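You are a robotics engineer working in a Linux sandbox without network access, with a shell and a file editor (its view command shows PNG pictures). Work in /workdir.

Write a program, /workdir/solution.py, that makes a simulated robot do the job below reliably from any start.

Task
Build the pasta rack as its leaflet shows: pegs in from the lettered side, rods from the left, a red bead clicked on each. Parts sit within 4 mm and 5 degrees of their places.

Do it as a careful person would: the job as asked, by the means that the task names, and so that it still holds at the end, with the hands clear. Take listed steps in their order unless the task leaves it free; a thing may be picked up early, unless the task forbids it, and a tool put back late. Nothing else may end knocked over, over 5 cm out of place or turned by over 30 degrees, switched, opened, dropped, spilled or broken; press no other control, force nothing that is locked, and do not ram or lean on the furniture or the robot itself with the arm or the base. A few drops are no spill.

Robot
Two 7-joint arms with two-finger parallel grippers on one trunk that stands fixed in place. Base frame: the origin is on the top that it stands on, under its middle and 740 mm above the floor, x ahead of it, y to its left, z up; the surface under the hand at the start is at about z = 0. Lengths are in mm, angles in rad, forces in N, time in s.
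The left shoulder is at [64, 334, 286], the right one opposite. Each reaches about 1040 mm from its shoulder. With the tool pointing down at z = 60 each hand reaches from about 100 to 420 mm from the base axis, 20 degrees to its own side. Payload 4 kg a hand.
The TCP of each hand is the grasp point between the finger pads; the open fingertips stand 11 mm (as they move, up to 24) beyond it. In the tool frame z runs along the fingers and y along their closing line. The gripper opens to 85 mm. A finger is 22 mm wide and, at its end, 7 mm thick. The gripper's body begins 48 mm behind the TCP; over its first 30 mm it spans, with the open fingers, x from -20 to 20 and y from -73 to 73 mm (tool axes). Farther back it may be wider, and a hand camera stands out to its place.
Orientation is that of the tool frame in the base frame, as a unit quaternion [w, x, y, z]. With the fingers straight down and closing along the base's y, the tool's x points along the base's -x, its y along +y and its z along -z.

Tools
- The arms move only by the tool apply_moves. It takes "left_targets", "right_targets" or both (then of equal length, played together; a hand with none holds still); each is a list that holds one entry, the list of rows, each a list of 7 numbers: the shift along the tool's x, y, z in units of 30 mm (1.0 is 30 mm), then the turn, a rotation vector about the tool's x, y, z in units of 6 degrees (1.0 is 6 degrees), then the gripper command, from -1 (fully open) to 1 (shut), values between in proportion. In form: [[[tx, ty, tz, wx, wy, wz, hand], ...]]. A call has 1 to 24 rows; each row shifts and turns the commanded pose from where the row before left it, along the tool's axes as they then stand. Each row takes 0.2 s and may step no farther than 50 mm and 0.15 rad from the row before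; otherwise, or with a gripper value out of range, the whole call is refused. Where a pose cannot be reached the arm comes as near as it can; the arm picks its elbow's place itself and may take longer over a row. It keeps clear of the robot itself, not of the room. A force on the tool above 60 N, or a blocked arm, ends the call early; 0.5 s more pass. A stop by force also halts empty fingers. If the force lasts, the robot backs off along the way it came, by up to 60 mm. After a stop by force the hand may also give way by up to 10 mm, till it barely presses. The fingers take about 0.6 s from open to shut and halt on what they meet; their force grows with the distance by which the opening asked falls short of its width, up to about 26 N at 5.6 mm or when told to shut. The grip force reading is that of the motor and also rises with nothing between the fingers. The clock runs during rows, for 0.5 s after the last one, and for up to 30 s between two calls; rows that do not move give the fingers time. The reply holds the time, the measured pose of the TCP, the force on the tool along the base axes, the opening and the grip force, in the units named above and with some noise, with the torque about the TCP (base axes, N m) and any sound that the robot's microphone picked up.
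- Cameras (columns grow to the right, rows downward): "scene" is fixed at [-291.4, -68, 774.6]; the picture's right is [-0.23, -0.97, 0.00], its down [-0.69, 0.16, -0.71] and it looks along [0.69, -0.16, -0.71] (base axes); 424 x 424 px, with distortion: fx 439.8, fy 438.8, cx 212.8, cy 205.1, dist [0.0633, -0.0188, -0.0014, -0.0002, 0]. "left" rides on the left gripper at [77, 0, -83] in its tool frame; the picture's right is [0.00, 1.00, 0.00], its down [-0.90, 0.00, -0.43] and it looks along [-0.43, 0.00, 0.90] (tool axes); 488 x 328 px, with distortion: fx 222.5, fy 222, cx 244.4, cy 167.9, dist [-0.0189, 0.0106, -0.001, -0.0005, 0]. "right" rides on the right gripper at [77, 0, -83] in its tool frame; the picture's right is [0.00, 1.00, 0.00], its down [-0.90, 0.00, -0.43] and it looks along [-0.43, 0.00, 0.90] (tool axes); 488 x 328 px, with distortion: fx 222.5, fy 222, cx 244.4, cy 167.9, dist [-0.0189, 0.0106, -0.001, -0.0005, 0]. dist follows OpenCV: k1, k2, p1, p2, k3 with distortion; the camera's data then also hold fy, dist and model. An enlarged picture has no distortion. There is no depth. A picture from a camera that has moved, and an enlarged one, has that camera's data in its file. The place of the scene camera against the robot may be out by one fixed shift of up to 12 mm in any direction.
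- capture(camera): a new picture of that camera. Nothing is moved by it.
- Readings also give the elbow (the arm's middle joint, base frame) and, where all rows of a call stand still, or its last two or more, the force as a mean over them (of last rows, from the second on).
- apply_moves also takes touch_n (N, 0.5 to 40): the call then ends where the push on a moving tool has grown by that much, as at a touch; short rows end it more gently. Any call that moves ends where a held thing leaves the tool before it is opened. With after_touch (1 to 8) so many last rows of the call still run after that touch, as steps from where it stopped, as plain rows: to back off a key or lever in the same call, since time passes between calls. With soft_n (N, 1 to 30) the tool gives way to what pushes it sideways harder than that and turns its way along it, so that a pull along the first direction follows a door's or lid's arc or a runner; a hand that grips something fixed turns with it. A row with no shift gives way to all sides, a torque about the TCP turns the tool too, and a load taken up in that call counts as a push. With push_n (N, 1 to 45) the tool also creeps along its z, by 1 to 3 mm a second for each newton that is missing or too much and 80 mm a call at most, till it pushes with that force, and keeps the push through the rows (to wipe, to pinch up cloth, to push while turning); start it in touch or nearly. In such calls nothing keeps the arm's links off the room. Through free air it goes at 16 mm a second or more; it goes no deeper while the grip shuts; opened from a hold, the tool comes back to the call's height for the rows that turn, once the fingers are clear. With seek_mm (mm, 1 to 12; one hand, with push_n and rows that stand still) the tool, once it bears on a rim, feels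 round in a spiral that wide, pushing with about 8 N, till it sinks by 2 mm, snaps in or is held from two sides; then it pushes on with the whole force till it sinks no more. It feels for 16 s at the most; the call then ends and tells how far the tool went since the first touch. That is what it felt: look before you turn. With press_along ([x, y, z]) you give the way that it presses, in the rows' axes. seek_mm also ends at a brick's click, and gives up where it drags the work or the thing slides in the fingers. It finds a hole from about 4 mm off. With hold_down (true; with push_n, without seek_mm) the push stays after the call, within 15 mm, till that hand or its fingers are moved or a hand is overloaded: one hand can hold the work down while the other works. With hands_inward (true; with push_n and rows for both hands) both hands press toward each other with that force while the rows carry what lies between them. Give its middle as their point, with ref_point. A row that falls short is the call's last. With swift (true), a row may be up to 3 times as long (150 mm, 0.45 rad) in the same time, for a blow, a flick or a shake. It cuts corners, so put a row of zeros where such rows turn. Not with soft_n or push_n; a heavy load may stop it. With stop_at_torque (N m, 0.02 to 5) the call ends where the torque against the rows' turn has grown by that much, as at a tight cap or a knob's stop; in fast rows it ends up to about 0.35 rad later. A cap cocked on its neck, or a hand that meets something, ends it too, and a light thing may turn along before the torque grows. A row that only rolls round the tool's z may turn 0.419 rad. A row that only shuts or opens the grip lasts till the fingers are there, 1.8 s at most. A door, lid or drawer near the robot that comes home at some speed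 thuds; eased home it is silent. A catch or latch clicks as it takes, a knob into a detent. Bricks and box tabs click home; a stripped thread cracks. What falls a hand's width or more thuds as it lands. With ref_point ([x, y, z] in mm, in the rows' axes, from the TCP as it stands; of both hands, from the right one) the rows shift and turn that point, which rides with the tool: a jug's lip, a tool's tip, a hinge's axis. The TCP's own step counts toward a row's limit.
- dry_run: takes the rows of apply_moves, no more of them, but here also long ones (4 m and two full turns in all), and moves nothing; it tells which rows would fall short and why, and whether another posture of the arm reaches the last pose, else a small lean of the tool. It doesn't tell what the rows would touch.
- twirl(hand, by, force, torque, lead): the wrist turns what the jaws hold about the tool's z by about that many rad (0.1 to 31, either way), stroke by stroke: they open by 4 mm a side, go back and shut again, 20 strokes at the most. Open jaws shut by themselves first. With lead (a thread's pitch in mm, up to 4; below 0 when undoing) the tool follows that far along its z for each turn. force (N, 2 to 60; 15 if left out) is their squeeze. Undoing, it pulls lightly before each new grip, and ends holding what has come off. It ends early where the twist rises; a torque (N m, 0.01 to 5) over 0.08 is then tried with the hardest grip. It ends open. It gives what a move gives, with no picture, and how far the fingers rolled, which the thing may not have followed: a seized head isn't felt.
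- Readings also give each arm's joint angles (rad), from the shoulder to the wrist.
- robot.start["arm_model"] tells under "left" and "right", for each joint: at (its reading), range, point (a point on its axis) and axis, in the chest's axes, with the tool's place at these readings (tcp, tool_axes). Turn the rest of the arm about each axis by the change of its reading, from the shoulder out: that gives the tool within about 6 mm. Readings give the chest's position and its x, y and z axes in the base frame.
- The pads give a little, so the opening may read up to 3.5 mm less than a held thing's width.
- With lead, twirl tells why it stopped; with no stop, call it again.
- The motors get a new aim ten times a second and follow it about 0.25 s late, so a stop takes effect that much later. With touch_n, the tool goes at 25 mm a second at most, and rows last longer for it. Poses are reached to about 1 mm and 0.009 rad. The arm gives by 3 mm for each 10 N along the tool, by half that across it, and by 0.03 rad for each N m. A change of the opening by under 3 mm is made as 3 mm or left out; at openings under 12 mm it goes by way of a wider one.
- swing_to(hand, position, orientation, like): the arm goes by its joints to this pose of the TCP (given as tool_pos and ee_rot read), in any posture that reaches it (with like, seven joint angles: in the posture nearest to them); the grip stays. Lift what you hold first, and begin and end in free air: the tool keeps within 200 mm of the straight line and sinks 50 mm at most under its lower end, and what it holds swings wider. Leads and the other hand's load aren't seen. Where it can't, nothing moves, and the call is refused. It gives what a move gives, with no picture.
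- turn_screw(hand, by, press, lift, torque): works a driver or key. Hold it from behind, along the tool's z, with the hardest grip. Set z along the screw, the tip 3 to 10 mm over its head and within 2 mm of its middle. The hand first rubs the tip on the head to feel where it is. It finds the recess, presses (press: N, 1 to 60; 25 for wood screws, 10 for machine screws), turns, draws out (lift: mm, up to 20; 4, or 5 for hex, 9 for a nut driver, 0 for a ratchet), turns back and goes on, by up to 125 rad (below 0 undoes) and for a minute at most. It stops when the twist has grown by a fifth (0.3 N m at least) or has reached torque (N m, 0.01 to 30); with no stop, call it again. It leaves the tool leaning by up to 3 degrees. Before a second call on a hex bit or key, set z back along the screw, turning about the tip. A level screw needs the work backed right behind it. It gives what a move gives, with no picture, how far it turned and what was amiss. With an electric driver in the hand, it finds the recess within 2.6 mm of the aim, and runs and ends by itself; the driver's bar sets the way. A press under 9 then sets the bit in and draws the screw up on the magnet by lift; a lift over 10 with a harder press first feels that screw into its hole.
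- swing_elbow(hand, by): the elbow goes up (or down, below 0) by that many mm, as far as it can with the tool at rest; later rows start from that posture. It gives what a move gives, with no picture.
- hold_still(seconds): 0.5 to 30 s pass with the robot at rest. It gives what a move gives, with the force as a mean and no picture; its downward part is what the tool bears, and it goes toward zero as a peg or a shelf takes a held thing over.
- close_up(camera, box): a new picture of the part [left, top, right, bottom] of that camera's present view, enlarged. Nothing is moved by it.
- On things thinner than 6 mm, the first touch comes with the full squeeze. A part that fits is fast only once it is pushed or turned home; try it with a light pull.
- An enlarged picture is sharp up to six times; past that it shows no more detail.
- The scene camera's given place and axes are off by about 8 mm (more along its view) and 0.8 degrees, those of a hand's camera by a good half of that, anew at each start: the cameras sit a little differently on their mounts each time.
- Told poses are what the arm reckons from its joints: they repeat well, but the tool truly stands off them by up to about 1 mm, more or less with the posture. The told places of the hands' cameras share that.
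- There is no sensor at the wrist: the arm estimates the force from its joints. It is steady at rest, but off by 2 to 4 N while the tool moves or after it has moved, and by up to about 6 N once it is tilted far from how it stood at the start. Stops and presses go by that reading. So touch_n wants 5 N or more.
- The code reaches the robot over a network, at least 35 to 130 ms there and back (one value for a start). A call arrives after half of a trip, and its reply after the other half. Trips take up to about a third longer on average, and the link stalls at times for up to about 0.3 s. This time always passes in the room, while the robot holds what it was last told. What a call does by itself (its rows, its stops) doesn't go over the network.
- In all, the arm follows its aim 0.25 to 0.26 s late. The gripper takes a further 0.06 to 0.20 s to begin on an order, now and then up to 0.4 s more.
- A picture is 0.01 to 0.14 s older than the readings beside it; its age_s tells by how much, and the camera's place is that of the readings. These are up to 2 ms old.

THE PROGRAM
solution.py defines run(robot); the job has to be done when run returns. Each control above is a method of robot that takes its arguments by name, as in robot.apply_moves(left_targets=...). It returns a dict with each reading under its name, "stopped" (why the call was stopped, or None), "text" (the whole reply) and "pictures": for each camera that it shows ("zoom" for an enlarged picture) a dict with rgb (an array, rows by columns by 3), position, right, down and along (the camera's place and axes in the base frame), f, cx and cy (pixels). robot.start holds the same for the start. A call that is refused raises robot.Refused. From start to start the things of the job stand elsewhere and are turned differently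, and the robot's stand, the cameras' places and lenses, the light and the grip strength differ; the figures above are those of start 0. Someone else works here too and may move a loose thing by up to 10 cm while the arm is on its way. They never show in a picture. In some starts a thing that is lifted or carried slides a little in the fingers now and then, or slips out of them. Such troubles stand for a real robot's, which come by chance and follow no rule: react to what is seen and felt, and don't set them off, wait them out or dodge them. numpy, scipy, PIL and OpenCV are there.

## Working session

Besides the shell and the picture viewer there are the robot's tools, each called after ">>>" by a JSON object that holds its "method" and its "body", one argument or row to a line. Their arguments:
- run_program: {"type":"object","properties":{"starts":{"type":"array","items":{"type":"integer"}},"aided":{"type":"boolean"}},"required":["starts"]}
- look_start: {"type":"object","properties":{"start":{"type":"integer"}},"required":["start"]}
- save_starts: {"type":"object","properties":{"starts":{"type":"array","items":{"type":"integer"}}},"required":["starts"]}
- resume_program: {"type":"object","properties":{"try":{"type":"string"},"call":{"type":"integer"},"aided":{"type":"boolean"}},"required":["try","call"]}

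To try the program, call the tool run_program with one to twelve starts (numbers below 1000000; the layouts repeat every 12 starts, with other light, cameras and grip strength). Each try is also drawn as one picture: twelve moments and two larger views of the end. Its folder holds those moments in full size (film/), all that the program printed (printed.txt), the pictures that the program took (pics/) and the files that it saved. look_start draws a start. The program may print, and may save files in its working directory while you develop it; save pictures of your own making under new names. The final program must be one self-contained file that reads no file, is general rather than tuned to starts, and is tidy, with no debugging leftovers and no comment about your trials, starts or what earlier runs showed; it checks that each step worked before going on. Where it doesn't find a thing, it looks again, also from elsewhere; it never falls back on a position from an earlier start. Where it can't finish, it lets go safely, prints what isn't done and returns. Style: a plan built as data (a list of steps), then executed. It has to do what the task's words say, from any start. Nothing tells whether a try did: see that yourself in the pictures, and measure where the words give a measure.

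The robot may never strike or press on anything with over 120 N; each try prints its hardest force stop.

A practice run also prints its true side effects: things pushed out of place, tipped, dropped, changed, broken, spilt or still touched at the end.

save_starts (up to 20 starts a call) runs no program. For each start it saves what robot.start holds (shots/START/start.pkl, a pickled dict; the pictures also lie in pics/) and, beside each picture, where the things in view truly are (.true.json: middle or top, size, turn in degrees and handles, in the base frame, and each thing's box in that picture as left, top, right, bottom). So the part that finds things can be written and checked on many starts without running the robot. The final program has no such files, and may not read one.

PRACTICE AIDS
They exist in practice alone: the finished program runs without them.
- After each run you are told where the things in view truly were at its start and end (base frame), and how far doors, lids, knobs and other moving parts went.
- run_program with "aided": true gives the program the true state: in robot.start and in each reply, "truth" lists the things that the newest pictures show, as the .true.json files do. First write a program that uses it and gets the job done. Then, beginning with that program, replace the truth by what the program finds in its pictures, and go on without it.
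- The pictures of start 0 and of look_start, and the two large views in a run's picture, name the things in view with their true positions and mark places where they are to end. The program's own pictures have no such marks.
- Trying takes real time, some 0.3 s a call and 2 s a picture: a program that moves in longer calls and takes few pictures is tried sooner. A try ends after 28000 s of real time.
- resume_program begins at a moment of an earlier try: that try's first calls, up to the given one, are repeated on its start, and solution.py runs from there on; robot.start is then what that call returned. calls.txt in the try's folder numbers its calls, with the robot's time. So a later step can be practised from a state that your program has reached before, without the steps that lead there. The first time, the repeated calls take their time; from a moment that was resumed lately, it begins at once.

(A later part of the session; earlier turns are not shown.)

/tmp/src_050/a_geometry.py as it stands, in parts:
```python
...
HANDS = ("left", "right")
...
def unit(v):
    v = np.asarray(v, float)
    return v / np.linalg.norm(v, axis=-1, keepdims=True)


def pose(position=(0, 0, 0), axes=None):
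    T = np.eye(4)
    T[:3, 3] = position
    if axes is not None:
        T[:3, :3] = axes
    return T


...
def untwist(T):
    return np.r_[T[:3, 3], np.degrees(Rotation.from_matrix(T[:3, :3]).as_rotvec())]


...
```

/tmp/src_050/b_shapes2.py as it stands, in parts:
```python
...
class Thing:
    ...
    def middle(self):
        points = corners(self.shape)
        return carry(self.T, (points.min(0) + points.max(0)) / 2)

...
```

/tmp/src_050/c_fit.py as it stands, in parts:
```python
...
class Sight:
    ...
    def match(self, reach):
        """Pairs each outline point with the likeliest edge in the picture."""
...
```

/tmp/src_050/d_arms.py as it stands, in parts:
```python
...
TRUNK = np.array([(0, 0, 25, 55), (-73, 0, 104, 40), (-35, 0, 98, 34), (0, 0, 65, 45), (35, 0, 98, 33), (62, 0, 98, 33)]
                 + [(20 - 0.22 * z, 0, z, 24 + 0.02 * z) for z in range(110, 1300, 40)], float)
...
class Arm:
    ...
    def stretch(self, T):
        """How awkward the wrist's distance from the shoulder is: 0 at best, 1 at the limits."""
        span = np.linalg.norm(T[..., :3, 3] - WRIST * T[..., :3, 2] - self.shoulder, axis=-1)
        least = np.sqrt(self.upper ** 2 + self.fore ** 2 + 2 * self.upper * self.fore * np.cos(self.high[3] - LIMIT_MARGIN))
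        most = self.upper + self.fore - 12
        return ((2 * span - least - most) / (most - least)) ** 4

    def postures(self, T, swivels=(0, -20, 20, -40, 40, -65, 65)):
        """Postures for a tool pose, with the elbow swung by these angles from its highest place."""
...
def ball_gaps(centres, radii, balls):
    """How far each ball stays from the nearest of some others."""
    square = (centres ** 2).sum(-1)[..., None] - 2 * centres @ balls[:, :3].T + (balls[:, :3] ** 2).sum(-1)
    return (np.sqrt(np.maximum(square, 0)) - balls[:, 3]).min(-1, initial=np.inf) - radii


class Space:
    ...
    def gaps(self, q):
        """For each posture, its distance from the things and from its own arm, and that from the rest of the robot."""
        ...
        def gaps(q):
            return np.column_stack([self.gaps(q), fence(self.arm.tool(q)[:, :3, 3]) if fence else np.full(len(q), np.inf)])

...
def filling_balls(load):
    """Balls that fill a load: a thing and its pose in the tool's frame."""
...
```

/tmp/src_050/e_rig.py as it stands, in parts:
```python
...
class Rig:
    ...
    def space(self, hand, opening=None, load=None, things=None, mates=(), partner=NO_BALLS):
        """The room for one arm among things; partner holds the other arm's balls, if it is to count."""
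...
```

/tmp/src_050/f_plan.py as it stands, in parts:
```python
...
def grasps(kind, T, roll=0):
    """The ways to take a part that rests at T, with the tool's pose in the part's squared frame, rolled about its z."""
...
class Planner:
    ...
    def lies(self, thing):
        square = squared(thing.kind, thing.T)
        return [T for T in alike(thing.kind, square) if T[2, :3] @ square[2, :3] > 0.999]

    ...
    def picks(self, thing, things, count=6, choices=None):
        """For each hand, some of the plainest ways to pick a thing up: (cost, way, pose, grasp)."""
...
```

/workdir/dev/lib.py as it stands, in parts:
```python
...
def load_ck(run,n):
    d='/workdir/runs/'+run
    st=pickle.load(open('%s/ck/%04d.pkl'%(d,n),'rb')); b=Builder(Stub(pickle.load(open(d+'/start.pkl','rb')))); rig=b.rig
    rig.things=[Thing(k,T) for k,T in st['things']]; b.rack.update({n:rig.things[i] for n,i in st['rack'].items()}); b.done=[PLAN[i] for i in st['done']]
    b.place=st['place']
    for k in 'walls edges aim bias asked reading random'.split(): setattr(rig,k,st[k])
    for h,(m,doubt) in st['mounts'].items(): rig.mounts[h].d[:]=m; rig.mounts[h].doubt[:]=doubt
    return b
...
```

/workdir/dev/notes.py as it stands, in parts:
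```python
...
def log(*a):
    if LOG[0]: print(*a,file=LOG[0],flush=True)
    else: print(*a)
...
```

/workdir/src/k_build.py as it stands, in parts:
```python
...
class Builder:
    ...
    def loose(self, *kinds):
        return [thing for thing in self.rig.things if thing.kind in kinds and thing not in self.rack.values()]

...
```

```bash
cd /workdir; cat dev/lib.py; cat dev/ed.py; cat dev/b.sh; cat dev/lg.sh; grep -h "seated .* peg" runs/04[456]_start*/log.txt runs/050_start*/log.txt | head -3; grep -n "class Trouble" -A3 src/*.py
```

```text
import glob,pickle,sys,time,json
for _f in sorted(glob.glob('/workdir/src/*.py')): exec(compile(open(_f).read(),_f,'exec'))
np.set_printoptions(precision=2, suppress=True, linewidth=170)
def draw(sights,sc=2,gamma=1):
    v=sights[0].view
    im=cv2.resize((255*(v.rgb/255.)**gamma).astype(np.uint8),None,fx=sc,fy=sc,interpolation=cv2.INTER_CUBIC)
    for s in sights:
        p,_,_=s.outline()
        for u in v.pixels(carry(s.place(),p)): cv2.circle(im,tuple(int(a) for a in ((u+.5)*sc-.5)*16),16,(0,255,0),-1,cv2.LINE_AA,4)
        if hasattr(s,'target'):
            for u,e in zip(s.target,s.errors()):
                if abs(e)>1: cv2.circle(im,tuple(int(a) for a in ((u+.5)*sc-.5)*16),16,(255,0,255),-1,cv2.LINE_AA,4)
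    return im
def mont(ims,cols,out='/tmp/m.png'):
    h=max(i.shape[0] for i in ims);w=max(i.shape[1] for i in ims)
    m=np.zeros((h*(-(-len(ims)//cols)),w*cols,3),np.uint8)
    for k,i in enumerate(ims): m[k//cols*h:k//cols*h+i.shape[0],k%cols*w:k%cols*w+i.shape[1]]=i if i.ndim==3 else i[...,None]
    cv2.imwrite(out,m[...,::-1])
def dimfit(sights,looses,make,dims,names,reaches=(2,1,1,.7,.7),sig=3):
    """joint fit of poses and dimensions (dev only)"""
    dims=np.array(dims,float)
    for reach in reaches:
        for s in sights: s.shape=make(dims)[s.key]
        fit(sights,looses,(reach,))
        for s in sights: s.match(reach)
        free=[(l,k) for l in looses for k in range(6) if l.leeway[k]>0]
        err=lambda: np.concatenate([s.errors() for s in sights]); e=err(); J=[]
        for l,k in free:
            l.d[k]+=.01;J.append((err()-e)/.01);l.d[k]-=.01
        for k in range(len(dims)):
            d=dims.copy();d[k]+=.002;new=make(d);col=[]
            for s in sights:
                eye=inv(s.place())[:3,3]
                P=np.vstack([new[s.key].marks[:,:3],new[s.key].outline(eye)[0]])
                if not len(s.points): continue
                from scipy.spatial import cKDTree
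                idx=cKDTree(P).query(s.points)[1]; old=s.points; e0=s.errors(); ok=np.linalg.norm(P[idx]-old,axis=1)<.01
                s.points=P[idx]; col.append((s.errors()-e0)/.002*ok); s.points=old
            J.append(np.concatenate(col))
        J=np.array(J).T; lee=np.r_[[l.leeway[k] for l,k in free],[sig]*len(dims)]; now=np.r_[[l.d[k] for l,k in free],np.zeros(len(dims))]
        sc=np.concatenate([np.full(len(s.points),s.scale) for s in sights]);tr=np.concatenate([s.trust for s in sights]); st=np.zeros(len(lee))
        for sh in (1,.6,.4,.3,.25):
            w=tr/(1.5+.6*sc)**2/(1+((e+J@st)/np.maximum(sh*reach*sc,.6))**2)**2
            H=J.T@(J*w[:,None])+np.diag(lee**-2); st=-np.linalg.solve(H,J.T@(w*e)+now/lee**2)
        for (l,k),c in zip(free,st): l.d[k]+=c
        dims+=st[len(free):]
    for s in sights: s.shape=make(dims)[s.key]
    print('support',fit(sights,looses,(.7,)))
    for n,d,s in zip(names,dims,np.sqrt(np.diag(np.linalg.inv(H)))[len(free):]): print('  %s %.2f +- %.2f'%(n,d,s))
    return dims
def vload(d):
    v=View.__new__(View); v.__dict__.update(d); v.mount=Loose(d['mount'],[0]*6); v.slack=Loose(np.eye(4),(0.3,0.3,0.3,.06,.06,.06)); return v
def picload(path):
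    p=json.load(open(path+'.json')); p['rgb']=cv2.imread(path+'.png')[...,::-1].copy(); return p
class Shot:
    Refused=Exception
    def __init__(s,n): s.start=pickle.load(open('/workdir/shots/%d/start.pkl'%n,'rb'))
exec(open('/workdir/dev/notes.py').read())
class Stub:
    Refused=Exception; n=0
    def __init__(s,start): s.start=start
def load_views(path):
    start,dumps,reading=pickle.load(open(path,'rb')); rig=Rig(Stub(start)); rig.reading=reading; views=[]
    for d in dumps:
        v=vload(d); v.mount=rig.mounts[v.hand]; views.append(v)
    return rig,views
def chartpic(views,things,z=16):
    sh,w=layer(views,z); im=np.dstack([sh[...,1]*255,sh[...,0]*255,(w>0)*120]).astype(np.uint8); im=cv2.resize(im,None,fx=2,fy=2)
    for t in things:
        for c,h in t.shape.boxes:
            p=carry(t.T,c+h*np.array(list(itertools.product((-1,1),repeat=3))))[:,:2]
            cv2.polylines(im,[cv2.convexHull((((p-CORNER)/CELL+.5)*2)[:,::-1].astype(np.int32))],True,(0,200,0),1)
    return im[::-1,::-1]
def load_world(d,views=True):
    w=pickle.load(open(d+'/world.pkl','rb')); rig,vs=load_views(d+'/views.pkl')
    for h,m in w['mounts'].items(): rig.mounts[h].d[:]=m
    rig.things=[Thing(k,T) for k,T in w['things']]; rig.walls,rig.edges=w['walls'],w['edges']
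    return rig,vs
def load_ck(run,n):
    d='/workdir/runs/'+run
    st=pickle.load(open('%s/ck/%04d.pkl'%(d,n),'rb')); b=Builder(Stub(pickle.load(open(d+'/start.pkl','rb')))); rig=b.rig
    rig.things=[Thing(k,T) for k,T in st['things']]; b.rack.update({n:rig.things[i] for n,i in st['rack'].items()}); b.done=[PLAN[i] for i in st['done']]
    b.place=st['place']
    for k in 'walls edges aim bias asked reading random'.split(): setattr(rig,k,st[k])
    for h,(m,doubt) in st['mounts'].items(): rig.mounts[h].d[:]=m; rig.mounts[h].doubt[:]=doubt
    return b
class Fake:
    """kinematic stand-in for swings"""
    class Refused(Exception): pass
    def __init__(s,rig): s.rig=rig; s.start=rig.robot.start; s.n=0; s.travel=0; rig.robot=s; RIG[0]=None
    def set(s,hand,q):
        r=dict(s.rig.reading,stopped=None,text=''); T=s.rig.arms[hand].tool(np.array(q)[None])[0]; x,y,z,w=Rotation.from_matrix(T[:3,:3]).as_quat()
        s.travel+=np.abs(np.array(q)-s.rig.joints(hand)).max(); r[hand+'_joint angles']=list(q); r[hand+'_tool_pos']=T[:3,3]; r[hand+'_ee_rot']=[w,x,y,z]; s.n+=1; return r
    def swing_to(s,hand,position,orientation,like): return s.set(hand,like)
    def hold_still(s,seconds): return dict(s.rig.reading,stopped=None,text='')
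def rep(f,old,new,count=1):
    p='/workdir/src/'+f; s=open(p).read()
    assert s.count(old)>=1,('missing',f,old[:80]); assert count!=1 or s.count(old)==1,('ambiguous',f,old[:80])
    open(p,'w').write(s.replace(old,new))
def between(f,a,b,new):
    """replaces from the start of a up to the start of b (or the end)"""
    p='/workdir/src/'+f; s=open(p).read(); assert s.count(a)==1,('start',f,a,s.count(a)); i=s.index(a); j=s.index(b,i+len(a)) if b else len(s)
    open(p,'w').write(s[:i]+new+s[j:])
#!/bin/bash
# b.sh [run-folder call]: the development build, resumed from a checkpoint if one is given
cd /workdir; dev/build.sh dev/proto.py dev/notes.py dev/y2.py
if [ -n "$1" ]; then echo "RESUME=('/workdir/runs/$1',$2)" >> solution.py; fi
#!/bin/bash
# lg.sh run [from-call] [to-call]
awk -v a=${2:-0} -v b=${3:-99999} '{ if (match($0,/^#[0-9]+/)) n=substr($0,2,RLENGTH-1)+0; if (n>=a && n<=b) print }' /workdir/runs/$1/log.txt | grep -v " site \|^  [+-]\|^    \|calibrated\|orient\|=====" | sed 's/array//g; s/np.float64//g; s/stopped in row \([0-9]*\) ([a-z ]*): the force on the tool changed by as much as was asked[^|]*/TOUCH\1 /; s/  */ /g; s/| None | \[\]//' | cut -c1-${W:-170}
#456 seated left peg (True, array([ 2.33,  0.27,  0.05, -0.2 , -0.01, -0.01]), array([ 2.33,  0.27,  0.05, -0.2 , -0.01, -0.01]))
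#515 seated right peg (True, array([-16.07,   5.64,   2.46,  -0.02,  -0.01,  -0.  ]), array([-16.07,   5.64,   2.46,  -0.02,  -0.01,  -0.  ]))
#581 seated right peg (True, array([-0.09, -0.3 , -0.13, -0.17,  0.02, -0.  ]), array([-0.09, -0.3 , -0.13, -0.17,  0.02, -0.  ]))
src/a_geometry.py:19:class Trouble(Exception):
src/a_geometry.py-20-    """A step went wrong in a way that another attempt may mend."""
src/a_geometry.py-21-
src/a_geometry.py-22-
```

```bash
cd /workdir; cat > /tmp/pz.py <<'E'
import glob,re,numpy as np
z=[];
for f in sorted(glob.glob('runs/04[456]_start*/log.txt')+glob.glob('runs/050_start*/log.txt')):
    for l in open(f):
        m=re.match(r'#(\d+) seated (\w+) peg \((\w+), array\(\[([^\]]*)\]',l)
        if m:
            v=[float(x) for x in m.group(4).split(',')]
            z.append((m.group(3),v[2],f,m.group(1),v[:2]))
a=np.array([x[1] for x in z if x[0]=='True']); print(len(z),len(a),np.percentile(a,[0,1,5,25,50,75,95,99,100]))
for x in z:
    if x[0]=='True' and x[1]<-2: print(x)
print(sum(x[0]=='False' for x in z),sum(x[0]=='None' for x in z))
E
python /tmp/pz.py; grep -n "can be brought\|TROUBLE" runs/050_start101/log.txt | head; ls runs/050_start101/ck | tail -20 | tr '\n' ' '
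```

```text
582 467 [-7.92   -6.2674 -3.973  -1.03   -0.11    0.55    1.768   2.917   4.28  ]
('True', -2.4, 'runs/044_start67/log.txt', '291', [-2.41, 1.21])
('True', -2.45, 'runs/044_start68/log.txt', '233', [-2.33, 1.13])
('True', -2.11, 'runs/045_start73/log.txt', '297', [-2.04, 0.42])
('True', -2.51, 'runs/045_start77/log.txt', '1162', [0.36, -0.47])
('True', -2.18, 'runs/045_start77/log.txt', '1163', [-0.39, 0.2])
('True', -2.63, 'runs/045_start83/log.txt', '990', [-0.57, 1.45])
('True', -2.19, 'runs/046_start85/log.txt', '390', [-2.93, -1.03])
('True', -2.28, 'runs/046_start85/log.txt', '1123', [-0.72, -2.5])
('True', -2.05, 'runs/050_start101/log.txt', '968', [-0.52, 0.19])
('True', -5.17, 'runs/050_start101/log.txt', '1498', [0.51, -0.65])
('True', -3.32, 'runs/050_start101/log.txt', '1710', [-3.83, 6.67])
('True', -3.35, 'runs/050_start101/log.txt', '1711', [-4.25, 3.98])
('True', -7.92, 'runs/050_start103/log.txt', '1197', [-0.19, -0.9])
('True', -4.43, 'runs/050_start105/log.txt', '1052', [0.29, -0.42])
('True', -3.44, 'runs/050_start105/log.txt', '1085', [-0.61, 0.78])
('True', -5.7, 'runs/050_start105/log.txt', '1086', [-1.02, 0.37])
('True', -2.75, 'runs/050_start105/log.txt', '1147', [-0.52, 0.74])
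('True', -4.62, 'runs/050_start105/log.txt', '1370', [-0.52, -0.79])
('True', -4.96, 'runs/050_start105/log.txt', '1529', [-0.33, 0.22])
('True', -6.34, 'runs/050_start105/log.txt', '1796', [-0.27, -1.03])
('True', -2.49, 'runs/050_start105/log.txt', '2061', [-0.87, 0.99])
('True', -2.05, 'runs/050_start97/log.txt', '354', [-2.42, -1.58])
('True', -3.05, 'runs/050_start98/log.txt', '1135', [0.29, -0.76])
('True', -3.91, 'runs/050_start98/log.txt', '1212', [-0.53, -1.05])
('True', -3.22, 'runs/050_start98/log.txt', '1321', [0.36, -1.39])
('True', -4.0, 'runs/050_start98/log.txt', '1427', [-0.25, -1.19])
('True', -3.47, 'runs/050_start98/log.txt', '1618', [-0.17, -1.29])
('True', -4.39, 'runs/050_start98/log.txt', '1731', [-1.11, -1.24])
('True', -3.69, 'runs/050_start98/log.txt', '1833', [-0.88, -0.96])
('True', -3.3, 'runs/050_start98/log.txt', '1931', [-0.17, -1.32])
('True', -4.19, 'runs/050_start98/log.txt', '2046', [-1.14, -1.28])
('True', -3.74, 'runs/050_start98/log.txt', '2139', [-0.24, -1.05])
('True', -4.0, 'runs/050_start98/log.txt', '2241', [-0.56, -1.13])
('True', -3.07, 'runs/050_start98/log.txt', '2336', [-0.21, -1.64])
('True', -5.05, 'runs/050_start99/log.txt', '993', [-0.03, 1.21])
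('True', -4.54, 'runs/050_start99/log.txt', '996', [0.27, 1.99])
('True', -5.7, 'runs/050_start99/log.txt', '1042', [0.08, -0.45])
('True', -6.23, 'runs/050_start99/log.txt', '1224', [5.6, 1.54])
('True', -5.58, 'runs/050_start99/log.txt', '1553', [0.43, 0.27])
('True', -3.25, 'runs/050_start99/log.txt', '1638', [0.63, -0.03])
('True', -5.07, 'runs/050_start99/log.txt', '1728', [-0.56, 1.72])
('True', -3.25, 'runs/050_start99/log.txt', '1838', [-0.16, -0.8])
('True', -4.32, 'runs/050_start99/log.txt', '1923', [0.99, -0.51])
('True', -5.01, 'runs/050_start99/log.txt', '1924', [-0.78, 2.15])
('True', -2.03, 'runs/050_start99/log.txt', '2001', [9.83, -5.3])
('True', -2.41, 'runs/050_start99/log.txt', '2006', [13.11, -0.02])
('True', -3.39, 'runs/050_start99/log.txt', '2011', [-0.29, 0.66])
('True', -2.71, 'runs/050_start99/log.txt', '2019', [-11.08, -7.87])
('True', -7.29, 'runs/050_start99/log.txt', '2039', [0.94, 1.41])
('True', -6.62, 'runs/050_start99/log.txt', '2121', [10.81, -5.57])
('True', -4.32, 'runs/050_start99/log.txt', '2249', [1.02, -0.44])
('True', -5.22, 'runs/050_start99/log.txt', '2250', [-0.76, 2.18])
('True', -2.07, 'runs/050_start99/log.txt', '2329', [9.91, -5.45])
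('True', -2.42, 'runs/050_start99/log.txt', '2334', [13.16, 0.22])
('True', -2.94, 'runs/050_start99/log.txt', '2339', [-0.27, 0.73])
('True', -2.89, 'runs/050_start99/log.txt', '2477', [-8.57, -2.11])
('True', -6.61, 'runs/050_start99/log.txt', '2569', [-0.2, -1.54])
('True', -2.96, 'runs/050_start99/log.txt', '2573', [-0.28, -0.85])
68 47
194:#434 TROUBLE the left arm was stopped on its way: stopped (left hand): the held thing left the tool; the commanded pose is now the measured one
517:#926 TROUBLE a part slipped out of the fingers
693:#1178 TROUBLE no bead can be brought to its seat
722:#1231 TROUBLE no bead can be brought to its seat
754:#1294 TROUBLE no bead can be brought to its seat
797:#1355 TROUBLE no bead can be brought to its seat
832:#1414 TROUBLE no bead can be brought to its seat
865:#1474 TROUBLE no bead can be brought to its seat
896:#1512 TROUBLE no bead can be brought to its seat
927:#1559 TROUBLE no bead can be brought to its seat
0811.pkl 0834.pkl 0888.pkl 0912.pkl 0968.pkl 1042.pkl 1086.pkl 1131.pkl 1177.pkl 1213.pkl 1266.pkl 1331.pkl 1391.pkl 1464.pkl 1499.pkl 1537.pkl 1626.pkl 1666.pkl 1711.pkl 1786.pkl 
```

```bash
cd /workdir; ls -p runs/050_start98 | grep -v "^[0-9]" | head -20; cat dev/tr.py; W=170 dev/lg.sh 050_start101 1090 1235 | head -70
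```

```text
calls.txt
ck/
film/
film.png
log.txt
ov_1000_measure_bead.png
ov_1003_measure_bead.png
ov_1008_measure_bead.png
ov_1014_measure_bead.png
ov_1034_measure_bead.png
ov_1037_measure_bead.png
ov_1041_measure_bead.png
ov_1047_measure_bead.png
ov_1048_measure_bead.png
ov_1049_measure_bead.png
ov_1050_creep_rod.png
ov_1050_measure_rod.png
ov_1051_creep_rod.png
ov_1051_measure_rod.png
ov_1063_measure_peg.png
import pickle,glob,numpy as np,sys
np.set_printoptions(precision=1,suppress=True,linewidth=170)
def show(t):
    foot=[x for x in t if x['name']=='rack foot']
    if not foot: return 'no foot'
    foot=foot[0]; a=np.radians(foot['yaw']); R=np.array([[np.cos(a),np.sin(a),0],[-np.sin(a),np.cos(a),0],[0,0,1]])
    out='foot %s %s t%s'%(foot['centre'][:2],foot['yaw'],foot['tilt'])
    for n,k in (('cross bar','bar'),('drying rod','rod'),('end bead','bead')):
        ps=sorted([(R@(np.array(x['centre'])-foot['centre']),x) for x in t if x['name']==n],key=lambda p:p[0][0 if k=='bar' else 1])
        out+=' | %s '%k+' '.join(('%.1f,%.0f(%.0f,t%s)'%(p[0],p[1],(x['yaw']-foot['yaw']+90)%180-90,x['tilt']) if k=='bar' else '%.0f'%p[0]) for p,x in ps)
    return out
if __name__=='__main__':
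    for f in sorted(glob.glob('/workdir/runs/%s/truth_*.pkl'%sys.argv[1])): print(f[-8:-4],show(pickle.load(open(f,'rb'))))
#1094 measure bead sup 1.00 1.00 n 74 [ 0.31 0.56 -0. 0. 0. -0. ] 
#1095 ground (0, '')
#1098 grip t=1841.7 pos [197.8 86.1 26.8] F [-0.8 -1.1 -0.2] open 21.6 22.6 
#1100 lifted t=1844.4 pos [197.8 85.7 97.3] F [-0.5 -1.3 -1.2] open 21.6 23.1 
#1101 held bead sup 1.00 1.00 n 31 [ 0.17 -0.22 0.08 0.01 0.01 0. ] 
#1105 measure foot sup 0.86 0.79 n 314 [-0.54 0.37 0. 0. 0. 0.3 ] 
#1109 measure bar sup 0.99 0.97 n 192 [ 1.7 1.33 -0.6 0.18 0.74 0.48] 
#1111 backed t=1858.3 pos [330. 494. 263.5] F [-1.2 2.9 1.7] open 0.0 14.8 
#1112 measure bar sup 0.97 0.94 n 183 [ 2.27 1.22 -0.6 0.19 0.72 0.37] 
#1114 measure bar sup 0.94 0.85 n 144 [-1.4 0.27 -0.4 -0.19 -0.28 0.33] 
#1114 held bead sup 0.98 0.97 n 30 [-0.12 -0.1 0.07 0.01 -0.01 0. ] 
#1119 set 3.5 of 16.4 t=1866.5 pos [389.1 172. 262.5] F [ 3.4 -5.8 0.9] open 21.6 22.8 
#1120 press 3.5 t=1867.5 pos [389.5 172.1 262.3] F [ 3.5 -7.4 0.7] open 21.6 23.0 
#1120 other t=1867.5 pos [330.4 495. 263.3] F [-2.2 8.8 1.8] open 0.0 12.9 
#1121 press 3.6 t=1868.5 pos [389.9 172.1 261.8] F [ 4.2 -10.9 1.7] open 21.6 23.1 
#1121 other t=1868.5 pos [330.9 494.8 263.4] F [-2.9 12.4 2.4] open 0.0 13.2 
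#1122 press 3.2 t=1869.6 pos [390. 172.5 261.8] F [ 4.7 -13.8 1.4] open 21.6 22.7 
#1122 other t=1869.6 pos [330.8 495.1 263.3] F [-3.2 15.2 2.4] open 0.0 13.0 
#1123 press 2.8 t=1870.6 pos [391.1 173.1 261.7] F [ 4.9 -15.8 1.5] open 21.6 22.9 
#1123 other t=1870.6 pos [330.3 495.1 263.3] F [-3.7 16.8 2.7] open 0.0 12.7 
#1124 press 3.0 t=1871.6 pos [392. 173.1 261.8] F [ 5.6 -19.4 1.6] open 21.6 22.5 
#1124 other t=1871.6 pos [330.4 494.8 263.2] F [-3.8 21. 3.4] open 0.0 13.3 
#1125 press 2.0 t=1872.6 pos [392.2 174.1 262. ] F [ 5.9 -20.4 1.6] open 21.6 23.1 
#1125 other t=1872.6 pos [330.4 494.7 263.3] F [-4.1 22.1 4.1] open 0.0 13.5 
#1126 press 1.2 t=1873.6 pos [392.8 175. 262.2] F [ 6.3 -22.7 2.1] open 21.6 22.8 | None | ['heard: snap']
#1126 other t=1873.6 pos [330.4 494.6 263.3] F [-4.7 24.3 4.5] open 0.0 13.4 | None | ['heard: snap']
#1127 eased 1.5 t=1874.9 pos [388.3 173.9 262.5] F [ 3.7 -1.7 0. ] open 21.6 22.5 
#1131 measure bead sup 0.96 0.93 n 73 [-0.36 0.72 0.86 -0.11 -0.09 0. ] 
#1131 seated bead 3 (True, ([-0.36, 0.72, 0.86, -0.11, -0.09, 0. ]), ([-0.84, 0.65, -0.55, -0.35, -0.11, 0. ]))
#1131 STEP bead 4 click 1878.5
#1132 hidden ('rod', 17)
#1132 seated rod 4 (None, ([-0.2 , 1.24, -1.96, 0.27, 0.09, -0. ]), ([-0.47, 0.1 , 0.03, 0.03, 0. , 0. ]))
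#1133 measure rod sup 0.96 0.87 n 94 [-0.23 -0.13 -1.94 -0.09 0.01 -0. ] 
#1133 seated rod 4 (True, ([-0.23, -0.13, -1.94, -0.09, 0.01, -0. ]), ([-0.5 , -1.27, 0.05, -0.33, -0.08, 0. ]))
#1133 creep rod sup 0.96 0.88 n 94 [-0.37 -0.04 -2.18 -0.09 0.03 0. ] 
#1133 creep (np.False_, (-2.2))
#1133 fetch bead 4 ('right', 27, ([ 8., -0., 29.]), ([115., -91., 10.]))
#1142 measure bead sup 1.00 0.99 n 43 [ 0.02 1.05 -0. 0. 0. -0. ] 
#1143 ground (0, '')
#1146 grip t=1898.2 pos [121.3 -88.6 28.1] F [-1.1 -0.8 -0.4] open 21.6 23.0 
#1148 lifted t=1900.8 pos [122.2 -88.6 98.7] F [-1.3 -1.8 -1.8] open 21.6 22.8 
#1149 held bead sup 0.99 0.99 n 32 [ 0.07 -0.22 -0.33 0.01 0.07 0. ] 
#1154 measure foot sup 0.92 0.89 n 178 [ 0.78 -0.5 0. 0. 0. -0.41] 
#1158 measure bar sup 0.97 0.94 n 197 [ 0.71 -0.05 -0.69 0.24 0.63 0.26] 
#1160 backed t=1919.3 pos [374.5 501.6 263.5] F [-0.4 3.9 -1.4] open 0.0 13.0 
#1161 measure bar sup 0.99 0.98 n 170 [ 2.12 -0.09 -0.57 0.1 0.81 -0. ] 
#1163 measure bar sup 0.98 0.94 n 112 [-0.36 0.48 -0.15 0.1 0.01 -0.05] 
#1163 held bead sup 0.97 0.96 n 32 [ 0.09 -0.12 -0.36 0.01 0.07 0.01] 
#1167 set 3.0 of 15.3 t=1926.4 pos [432.3 177.4 270.5] F [ 3.7 -4.5 0.4] open 21.6 22.8 
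#1168 press 3.3 t=1927.5 pos [432.8 177.2 270.7] F [ 3.8 -6.6 0.5] open 21.6 22.4 
#1168 other t=1927.5 pos [374.5 502. 263.4] F [-1.1 7.9 -1.6] open 0.0 12.3 
#1169 press 3.1 t=1928.5 pos [433.9 177.6 270.2] F [ 3.7 -9.2 0.8] open 21.6 22.5 
#1169 other t=1928.5 pos [374.4 502. 263.3] F [-1.7 9.5 -0.6] open 0.0 12.9 
#1170 press 3.0 t=1929.5 pos [434.3 177.8 269.8] F [ 3.8 -10.5 1. ] open 21.6 23.2 
#1170 other t=1929.5 pos [374.1 502. 263.4] F [-1.8 11.3 -0.5] open 0.0 12.9 
#1171 press 3.2 t=1930.5 pos [435.4 177.8 270.3] F [ 4.2 -13.3 0.6] open 21.6 22.7 
#1171 other t=1930.5 pos [374.4 502. 263. ] F [-2.4 14.1 -0.5] open 0.0 13.1 
#1172 press 2.3 t=1931.5 pos [435.7 178.8 269.7] F [ 4.3 -15.1 0.6] open 21.6 22.9 | None | ['heard: snap']
#1172 other t=1931.5 pos [374.3 501.8 262.9] F [-2.6 15.6 -0.6] open 0.0 13.1 | None | ['heard: snap']
#1173 eased 2.8 t=1932.9 pos [431.7 177.5 270.6] F [ 2.8 -1.3 0.2] open 21.6 22.8 
#1177 measure bead sup 0.98 0.97 n 43 [-0.71 -0.46 0.96 0.01 -0.01 -0. ] 
#1177 seated bead 4 (True, ([-0.71, -0.46, 0.96, 0.01, -0.01, -0. ]), ([-0.75, -1.03, 0.64, 0.15, 0.05, -0. ]))
#1177 STEP bead 5 click 1937.0
#1178 measure rod sup 0.96 0.91 n 96 [-0.88 0.16 -1.71 -0.03 -0.09 -0. ] 
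#1178 seated rod 5 (True, ([-0.88, 0.16, -1.71, -0.03, -0.09, -0. ]), ([-1.11, 0.26, 0.42, 0.11, -0.03, -0. ]))
#1178 creep rod sup 0.96 0.91 n 94 [-0.71 0.07 -1.4 -0.02 -0.06 0. ] 
#1178 creep (np.False_, (-1.4))
#1178 TROUBLE no bead can be brought to its seat
#1200 measure foot sup 0.94 0.85 n 190 [-0.1 1.18 0. 0. 0. 0.08] 
#1201 measure bead sup 0.96 0.85 n 88 [-0.08 0.78 3.91 0.04 -0.14 0. ] 
```

```bash
cd /workdir; cat > /tmp/x101.py <<'E'
exec(open('/workdir/dev/lib.py').read())
b=load_ck('050_start101',1177); rig=b.rig; pl=b.planner
for t in rig.things: print(t.kind, t.middle.round(), np.round(t.T[2,:3],2), t in b.rack.values()) if t not in b.rack.values() or t.kind=='foot' else None
bead=b.loose('bead')[0]
print(untwist(b.rack['foot'].T))
t=time.time(); print(len(pl.picks(bead,rig.things)), time.time()-t)
ch=[g for roll in (0,12,-12) for g in grasps('bead',bead.T,roll)]
for hand in HANDS:
    sp=rig.space(hand,34,things=[t for t in rig.things if t is not bead])
    rows=[]
    for g in ch:
        for T in pl.lies(bead):
            at=T@g.G
            st=rig.arms[hand].stretch(at)
            q=rig.arms[hand].postures(at)
            gp=sp.gaps(q) if len(q) else np.array([[-99,-99]])
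            k=gp.min(1).argmax()
            rows.append((gp[k].min(),gp[k],float(st),g.tilt,g.width,at[:3,2],at[:3,0]))
    rows.sort(key=lambda r:-r[0])
    for r in rows[:6]: print(hand,r)
E
python /tmp/x101.py; W=170 dev/lg.sh 050_start101 915 970 | head -30
```

```text
foot [360. 328.  27.] [-0.  0.  1.] True
leaflet [578. 378. 132.] [0. 0. 1.] False
rest [286. 732.   7.] [0. 0. 1.] False
bead [109. -28.  10.] [ 0.  0. -1.] False
[359.77 328.38  -0.02   0.06  -0.03 -79.75]
0 4.490975379943848
left (np.float64(8.901532369225276), array([8.9 , 9.61]), 0.048373276463077555, 38, 22, array([-0.6 , -0.13, -0.79]), array([-0.77, -0.16,  0.62]))
left (np.float64(8.901532369225237), array([8.9 , 9.61]), 0.048373276463077555, 38, 22, array([-0.6 , -0.13, -0.79]), array([-0.77, -0.16,  0.62]))
left (np.float64(8.901486789231836), array([ 8.9 , 14.34]), 0.048373276463077555, 38, 22, array([-0.6 , -0.13, -0.79]), array([ 0.77,  0.16, -0.62]))
left (np.float64(8.901486789231782), array([ 8.9 , 14.34]), 0.048373276463077555, 38, 22, array([-0.6 , -0.13, -0.79]), array([ 0.77,  0.16, -0.62]))
left (np.float64(8.901478494021433), array([8.9 , 9.62]), 0.02923548735379603, 38, 22, array([-0.61, -0.09, -0.79]), array([-0.78, -0.11,  0.62]))
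left (np.float64(8.901478494021429), array([8.9 , 9.62]), 0.029235487353795876, 38, 22, array([-0.61, -0.09, -0.79]), array([-0.78, -0.11,  0.62]))
right (np.float64(8.902124709869138), array([8.9 , 9.65]), 0.7983333075376868, 38, 22, array([-0.52,  0.33, -0.79]), array([-0.67,  0.42,  0.62]))
right (np.float64(8.902124709869117), array([8.9 , 9.65]), 0.7983333075376868, 38, 22, array([-0.52,  0.33, -0.79]), array([-0.67,  0.42,  0.62]))
right (np.float64(8.902023815861618), array([8.9 , 9.65]), 0.6157254761324471, 38, 22, array([-0.54,  0.29, -0.79]), array([-0.7 ,  0.37,  0.62]))
right (np.float64(8.902023815861618), array([8.9 , 9.65]), 0.6157254761324471, 38, 22, array([-0.54,  0.29, -0.79]), array([-0.7 ,  0.37,  0.62]))
right (np.float64(8.9020223743671), array([ 8.9 , 23.78]), 0.7983333075376868, 38, 22, array([-0.52,  0.33, -0.79]), array([ 0.67, -0.42, -0.62]))
right (np.float64(8.902022374366812), array([ 8.9 , 23.78]), 0.7983333075376868, 38, 22, array([-0.52,  0.33, -0.79]), array([ 0.67, -0.42, -0.62]))
#920 measure bead sup 1.00 1.00 n 73 [-0.59 1.2 0. 0. 0. -0. ] 
#921 ground (0, '')
#924 grip t=1588.7 pos [150.1 -1.4 28.5] F [ 0.2 -0.7 -0.8] open 22.0 23.0 
#926 slip at [([150., -1., 99.])]
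#926 TROUBLE a part slipped out of the fingers
#950 measure foot sup 0.95 0.91 n 351 [ 1.46 -0.64 0. 0. 0. -0.05] 
#951 measure rod sup 0.93 0.91 n 119 [-0.43 0.52 -0.03 0. 0.01 -0. ] 
#951 seated rod 5 (True, ([-0.43, 0.52, -0.03, 0. , 0.01, -0. ]), ([-0.89, 0.63, 1.09, 0.03, 0.02, 0. ]))
#951 creep rod sup 0.93 0.91 n 119 [-0.5 0.58 0.01 0.01 0.06 0. ] 
#951 creep (np.False_, (0.0))
#955 measure rod sup 0.90 0.83 n 149 [ 0.09 0.64 -0.17 -0.06 -0.01 -0. ] 
#955 seated rod 4 (True, ([ 0.09, 0.64, -0.17, -0.06, -0.01, -0. ]), ([-0.38, 0.75, 0.03, -0.04, -0.01, -0. ]))
#955 creep rod sup 0.89 0.82 n 149 [-0.04 0.55 -0.25 -0.1 0.04 0. ] 
#955 creep (np.False_, (-0.2))
#956 measure rod sup 0.86 0.79 n 136 [ 0.63 1.29 0.31 -0.28 -0.07 -0. ] 
#956 seated rod 3 (True, ([ 0.63, 1.29, 0.31, -0.28, -0.07, -0. ]), ([ 0.14, 1.39, -0.43, -0.25, -0.07, -0. ]))
#956 creep rod sup 0.86 0.79 n 136 [ 0.09 1.19 0.04 -0.32 0.08 0. ] 
#956 creep (np.False_, (0.0))
#957 measure rod sup 0.89 0.86 n 115 [ 0.19 -0.12 -0.16 -0.32 -0.13 -0.01] 
#957 seated rod 2 (True, ([ 0.19, -0.12, -0.16, -0.32, -0.13, -0.01]), ([-0.31, -0.03, -1.83, -0.29, -0.13, -0.01]))
#957 creep rod sup 0.90 0.86 n 115 [ 0.04 -0.06 -0.22 -0.31 -0.14 0. ] 
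#957 creep (np.False_, (-0.2))
#958 measure rod sup 0.99 0.98 n 78 [ 0.02 -0.07 -0.42 -0.26 0.06 -0. ] 
#958 seated rod 1 (True, ([ 0.02, -0.07, -0.42, -0.26, 0.06, 0. ]), ([-0.5 , 0. , -3.03, -0.24, 0.06, 0. ]))
#958 creep rod sup 1.00 0.99 n 78 [ 0.08 -0.02 -0.4 -0.27 0.05 0. ] 
#958 creep (np.False_, (-0.4))
#967 measure peg sup 0.98 0.92 n 76 [ 0.1 -0.43 -1.95 -0.09 0. 0. ] 
#967 seated right peg (True, ([ 0.1 , -0.43, -1.95, -0.09, 0. , 0. ]), ([ 0.1 , -0.43, -1.95, -0.09, 0. , 0. ]))
#968 measure peg sup 0.96 0.90 n 76 [-0.52 0.19 -2.05 0.02 0.24 0. ] 
#968 seated left peg (True, ([-0.52, 0.19, -2.05, 0.02, 0.24, -0. ]), ([-0.52, 0.19, -2.05, 0.02, 0.24, -0. ]))
```

```bash
cd /workdir; cat > /tmp/x101.py <<'E'
exec(open('/workdir/dev/lib.py').read())
b=load_ck('050_start101',1177); rig=b.rig; pl=b.planner
bead=b.loose('bead')[0]; T0=bead.T.copy()
for sl in (25,45):
  def lift(thing):
    balls = np.vstack([filling_balls((thing, thing.T)), (*thing.middle, 40)])
    overhung = ball_gaps(balls[:, :3] * (1, 1, 0), balls[:, 3], TRUNK[:6] * (1, 1, 0, 1)).min() < 8
    return 70 * Z + sl * overhung * unit(thing.middle * (1, 1, 0))
  out=[]
  for xy in ((109,-28),(95,0),(80,-40),(75,10),(60,60),(30,85),(120,0),(135,10),(0,-90)):
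    bead.T=pose((*xy,T0[2,3]),T0[:3,:3])
    out.append((xy,len(pl.picks(bead,rig.things,2))))
  print(sl,out)
E
python /tmp/x101.py
```

```text
25 [((109, -28), 4), ((95, 0), 4), ((80, -40), 2), ((75, 10), 0), ((60, 60), 2), ((30, 85), 2), ((120, 0), 4), ((135, 10), 4), ((0, -90), 2)]
45 [((109, -28), 4), ((95, 0), 4), ((80, -40), 4), ((75, 10), 0), ((60, 60), 2), ((30, 85), 2), ((120, 0), 4), ((135, 10), 4), ((0, -90), 2)]
```

```bash
cd /workdir; grep -n "cand peg\|TROUBLE\|STEP\|move \|fetch .* peg" runs/050_start102/log.txt | sed 's/array//g; s/np.float64//g; s/  */ /g' | cut -c1-190 | head -60
```

```text
2:#0 STEP look at the table survey 0.0
39:#89 STEP foot stand 204.9
50:#89 move ('bar', 'right', 0, ([ 376., -145., 22.]), ([ 420., -540., 22.]))
57:#104 TROUBLE something unknown lies in the hand's way
62:#117 STEP foot stand 274.4
63:#117 move ('foot', 'left', 0, ([207., 55., 27.]), ([360., 0., 27.]))
76:#157 STEP left post sink 350.7
77:#157 move ('post', 'right', 0, ([ 445., -302., 9.]), ([ 420., -360., 9.]))
80:#162 TROUBLE something unknown lies in the hand's way
86:#177 STEP left post sink 394.9
87:#177 move ('post', 'right', 0, ([ 492., -290., 9.]), ([ 645., -495., 9.]))
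108:#220 STEP right post sink 466.2
121:#244 STEP left peg pin 505.0
122:#244 move ('bar', 'right', 0, ([ 584., -330., 21.]), ([ 420., -360., 21.]))
131:#262 TROUBLE the bar has shifted in the fingers
135:#268 TROUBLE something unknown lies in the hand's way
149:#286 STEP left peg pin 568.3
150:#286 move ('bar', 'right', 0, ([ 465., -542., 22.]), ([ 510., -315., 22.]))
159:#305 fetch left peg ('right', 27, ([ 20., -0., -21.]), ([ 403., -583., 8.]))
161:#309 TROUBLE the peg is not where it was
171:#323 STEP left peg pin 626.6
172:#323 move ('bar', 'right', 0, ([ 510., -317., 22.]), ([ 555., -540., 22.]))
181:#342 fetch left peg ('right', 27, ([ 20., -0., -21.]), ([ 452., -315., 8.]))
183:#346 TROUBLE the peg is not where it was
193:#359 STEP left peg pin 680.4
194:#359 move ('bar', 'right', 0, ([ 554., -542., 22.]), ([ 510., -360., 22.]))
203:#377 fetch left peg ('right', 27, ([ 20., 0., -21.]), ([ 588., -557., 8.]))
205:#383 TROUBLE the peg is not where it was
217:#396 STEP left peg pin 738.0
218:#396 move ('bar', 'right', 0, ([ 510., -361., 22.]), ([ 555., -540., 22.]))
227:#415 fetch left peg ('right', 27, ([ 20., 0., -21.]), ([ 583., -316., 8.]))
229:#420 TROUBLE the peg is not where it was
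239:#430 STEP left peg pin 786.8
240:#430 move ('bar', 'right', 0, ([ 556., -542., 22.]), ([ 465., -360., 22.]))
249:#448 TROUBLE something unknown lies in the hand's way
263:#465 STEP left peg pin 837.3
264:#465 move ('bar', 'right', 0, ([ 555., -451., 21.]), ([ 510., -360., 21.]))
273:#484 fetch left peg ('right', 27, ([ 20., 0., -21.]), ([ 578., -465., 8.]))
275:#489 TROUBLE the peg is not where it was
285:#499 STEP left peg pin 887.8
286:#499 fetch left peg ('left', 27, ([ 16., 13., -21.]), ([ 367., -400., 8.]))
315:#552 STEP right peg pin 969.3
316:#552 move ('peg', 'right', 15, ([ 360., -303., 8.]), ([ 555., -450., 8.]))
325:#593 fetch right peg ('right', 15, ([ 15., -13., -19.]), ([ 556., -451., 8.]))
354:#641 STEP left cross bar sink 1094.9
372:#678 STEP right cross bar sink 1150.8
386:#704 STEP rod 1 thread 1182.9
414:#739 STEP rod 1 feed 1227.7
433:#763 STEP rod 2 thread 1257.5
461:#796 STEP rod 2 feed 1300.0
480:#818 STEP rod 3 thread 1326.7
508:#850 STEP rod 3 feed 1364.8
531:#874 STEP rod 4 thread 1393.0
559:#914 STEP rod 4 feed 1449.3
582:#943 STEP rod 5 thread 1489.9
610:#978 STEP rod 5 feed 1531.3
629:#1000 STEP bead 1 click 1558.0
657:#1036 STEP bead 2 click 1601.0
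686:#1071 STEP bead 3 click 1644.7
712:#1107 STEP bead 4 click 1691.2
```

```bash
cd /workdir; sed -n 1,200p runs/050_start102/log.txt | grep -v " site \|orient\|measure\|ground (0\|grip\|lifted\|held\|put \|sink" | sed 's/array//g; s/np.float64//g; s/  */ /g' | cut -c1-150 | head -90
```

```text
======== cpu 0
#0 STEP look at the table survey 0.0
 - leaflet mid [559.9 142.5 132.5] yaw 89.7 mark 1.23 score 0.46 sup 0.45 0.28
 + foot mid [203.3 62.4 27. ] yaw 108.3 mark 1.29 score 0.72 sup 0.58 0.57
calibrated [207.24 54.84 -0.35 -0. 0.07 108.39] sup 0.87 0.53 l74 r91 l94 l93 l82 l96 l89 l87 l82 r92 r82 r69 r95
 left [ 1.27 5.43 -7.3 -0.35 0.23 0.13] [0.62 0.55 0.34 0.08 0.09 0.08]
 right [ 0.64 2.2 -4.45 0.17 -0.07 -0.62] [0.71 0.71 0.39 0.11 0.1 0.09]
 + leaflet mid [567.8 113.2 132.5] yaw -90.6 mark 1.54 score 0.47 sup 0.76 0.58
 + rod mid [152.8 410. 18.5] yaw -85.0 mark 1.71 score 0.83 sup 0.90 0.85
 + rod mid [335.8 426.5 18.5] yaw -84.9 mark 1.65 score 0.84 sup 0.85 0.77
 + rod mid [290.1 422.6 18.5] yaw -84.9 mark 1.64 score 0.83 sup 0.84 0.77
 + rod mid [198.5 414. 18.5] yaw -85.0 mark 1.60 score 0.80 sup 0.84 0.76
 + rod mid [244.1 418.3 18.5] yaw -84.9 mark 1.58 score 0.77 sup 0.85 0.78
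 + rest mid [246. 419.1 7. ] yaw 95.1 mark 1.64 score 0.75 sup 0.82 0.76
 + post mid [ 445.2 -300.3 9. ] yaw 89.9 mark 1.82 score 0.93 sup 0.87 0.90
 + post mid [ 492.5 -289.9 9. ] yaw 90.7 mark 1.73 score 0.92 sup 0.77 0.84
 + bar mid [ 584. -330.3 21.5] yaw 164.0 mark 1.55 score 0.72 sup 0.86 0.81
 + bar mid [ 376.8 -143.3 21.5] yaw 168.3 mark 1.46 score 0.64 sup 0.85 0.78
 + bead mid [ 188.8 -146.3 10.5] yaw 0.0 mark 1.89 score 0.90 sup 0.98 0.98
 + bead mid [ 256.7 -172. 10.5] yaw 0.0 mark 1.83 score 0.85 sup 0.98 0.98
 + bead mid [ 124.6 -202.4 10.5] yaw 0.0 mark 1.67 score 0.79 sup 0.89 0.88
 + bead mid [ 227.9 -319.6 10.5] yaw 0.0 mark 1.67 score 0.78 sup 0.91 0.86
 + bead mid [ 227.5 -398.4 10.5] yaw 0.0 mark 1.63 score 0.76 sup 0.89 0.84
 + peg mid [ 601. -341.6 8. ] yaw 68.6 mark 1.68 score 0.60 sup 0.98 0.98
 + peg mid [ 618.9 -278.9 8. ] yaw 69.7 mark 1.57 score 0.61 sup 0.88 0.84
======== cpu 76
#89 STEP foot stand 204.9
#89 move ('bar', 'right', 0, ([ 376., -145., 22.]), ([ 420., -540., 22.]))
#104 ground (43, ([ 355., -395., 8.]))
#104 TROUBLE something unknown lies in the hand's way
======== cpu 194
#117 STEP foot stand 274.4
#117 move ('foot', 'left', 0, ([207., 55., 27.]), ([360., 0., 27.]))
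calibrated [362.63 0.03 -0.08 0.01 0.02 -90.37] sup 0.89 0.53 l75 r91 l94 l93 l82 l96 l90 l88 l82 r93 r82 r68 r95 l94 l99 r94 r98
 left [ 1.07 5.35 -7.33 -0.35 0.25 0.13] [0.52 0.47 0.28 0.08 0.08 0.08]
 right [ 0.9 2.15 -4.41 0.17 -0.09 -0.61] [0.58 0.57 0.3 0.1 0.09 0.09]
======== cpu 203
#157 move ('post', 'right', 0, ([ 445., -302., 9.]), ([ 420., -360., 9.]))
#162 ground (41, ([ 348., -305., 8.]))
#162 TROUBLE something unknown lies in the hand's way
 + post mid [ 446.4 -300.5 9. ] yaw 90.0 mark 1.71 score 0.92 sup 0.81 0.78
======== cpu 220
#177 move ('post', 'right', 0, ([ 492., -290., 9.]), ([ 645., -495., 9.]))
#195 fetch left post ('right', 47, ([ 17., -0., 109.]), ([ 444., -301., 9.]))
#220 seated left post (True, ([ 0.08, 0.05, -0. , 0.11, 0.42, 0.02]), ([ 0.08, 0.05, -0. , 0.11, 0.42, 0.02]))
======== cpu 234
#220 fetch right post ('right', 27, ([19., -0., 81.]), ([ 645., -496., 9.]))
#244 seated right post (True, ([ 0.08, -0.23, -0.02, 0.26, 0.47, -0.11]), ([ 0.08, -0.23, -0.02, 0.26, 0.47, -0.11]))
======== cpu 235
#244 STEP left peg pin 505.0
#244 move ('bar', 'right', 0, ([ 584., -330., 21.]), ([ 420., -360., 21.]))
#262 TROUBLE the bar has shifted in the fingers
#268 TROUBLE something unknown lies in the hand's way
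#281 gone peg (([ 600.97, -341.64, 8. ]), Fit(support=(0.0), weakest=(0.031231153228179348), count=199))
#281 gone peg (([ 618.9 , -278.94, 8. ]), Fit(support=(0.0), weakest=(0.038532237491029506), count=163))
 + peg mid [ 486. -555.6 8. ] yaw -163.0 mark 1.73 score 0.69 sup 0.97 0.90
 + peg mid [ 403.2 -583.1 8. ] yaw -162.7 mark 1.69 score 0.65 sup 0.96 0.91
#285 seated right post (True, ([ 0.23, 0.03, -0. , 0.24, 0.07, 0.35]), ([ 0.23, 0.03, -0. , 0.24, 0.07, 0.35]))
#286 seated left post (True, ([-0.17, 0.17, -0.64, 0.27, -0.06, 0.16]), ([-0.17, 0.17, -0.64, 0.27, -0.06, 0.16]))
======== cpu 247
#286 STEP left peg pin 568.3
#286 move ('bar', 'right', 0, ([ 465., -542., 22.]), ([ 510., -315., 22.]))
#305 fetch left peg ('right', 27, ([ 20., -0., -21.]), ([ 403., -583., 8.]))
#309 TROUBLE the peg is not where it was
#315 gone peg (([ 486. , -555.61, 8. ]), Fit(support=(0.0), weakest=(0.03000011378574812), count=234))
 + peg mid [ 549.2 -278.2 8. ] yaw -166.7 mark 1.80 score 0.71 sup 0.99 0.99
 + peg mid [ 452.4 -314.7 8. ] yaw -158.4 mark 1.78 score 0.70 sup 0.99 0.98
#322 seated right post (True, ([ 0.18, 0.12, 0.01, 0.2 , -0.1 , 0.59]), ([ 0.18, 0.12, 0.01, 0.2 , -0.1 , 0.59]))
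#323 seated left post (True, ([-0.18, 0.08, -0. , 0.34, -0.17, -0.37]), ([-0.18, 0.08, -0. , 0.34, -0.17, -0.37]))
======== cpu 258
#323 STEP left peg pin 626.6
#323 move ('bar', 'right', 0, ([ 510., -317., 22.]), ([ 555., -540., 22.]))
#342 fetch left peg ('right', 27, ([ 20., -0., -21.]), ([ 452., -315., 8.]))
#346 TROUBLE the peg is not where it was
#353 gone peg (([ 549.17, -278.17, 8. ]), Fit(support=(0.0), weakest=(0.03122764617503128), count=222))
 + peg mid [ 505.8 -582.5 8. ] yaw 16.2 mark 1.75 score 0.72 sup 0.97 0.91
 + peg mid [ 588. -557.1 8. ] yaw 13.4 mark 1.73 score 0.68 sup 0.96 0.94
#358 seated right post (True, ([ 0.21, 0.02, -0. , 0.24, 0.09, 0.41]), ([ 0.21, 0.02, -0. , 0.24, 0.09, 0.41]))
#359 seated left post (True, ([-0.11, 0.08, -0.76, 0.22, 0.01, -0.21]), ([-0.11, 0.08, -0.76, 0.22, 0.01, -0.21]))
======== cpu 269
#359 STEP left peg pin 680.4
#359 move ('bar', 'right', 0, ([ 554., -542., 22.]), ([ 510., -360., 22.]))
```

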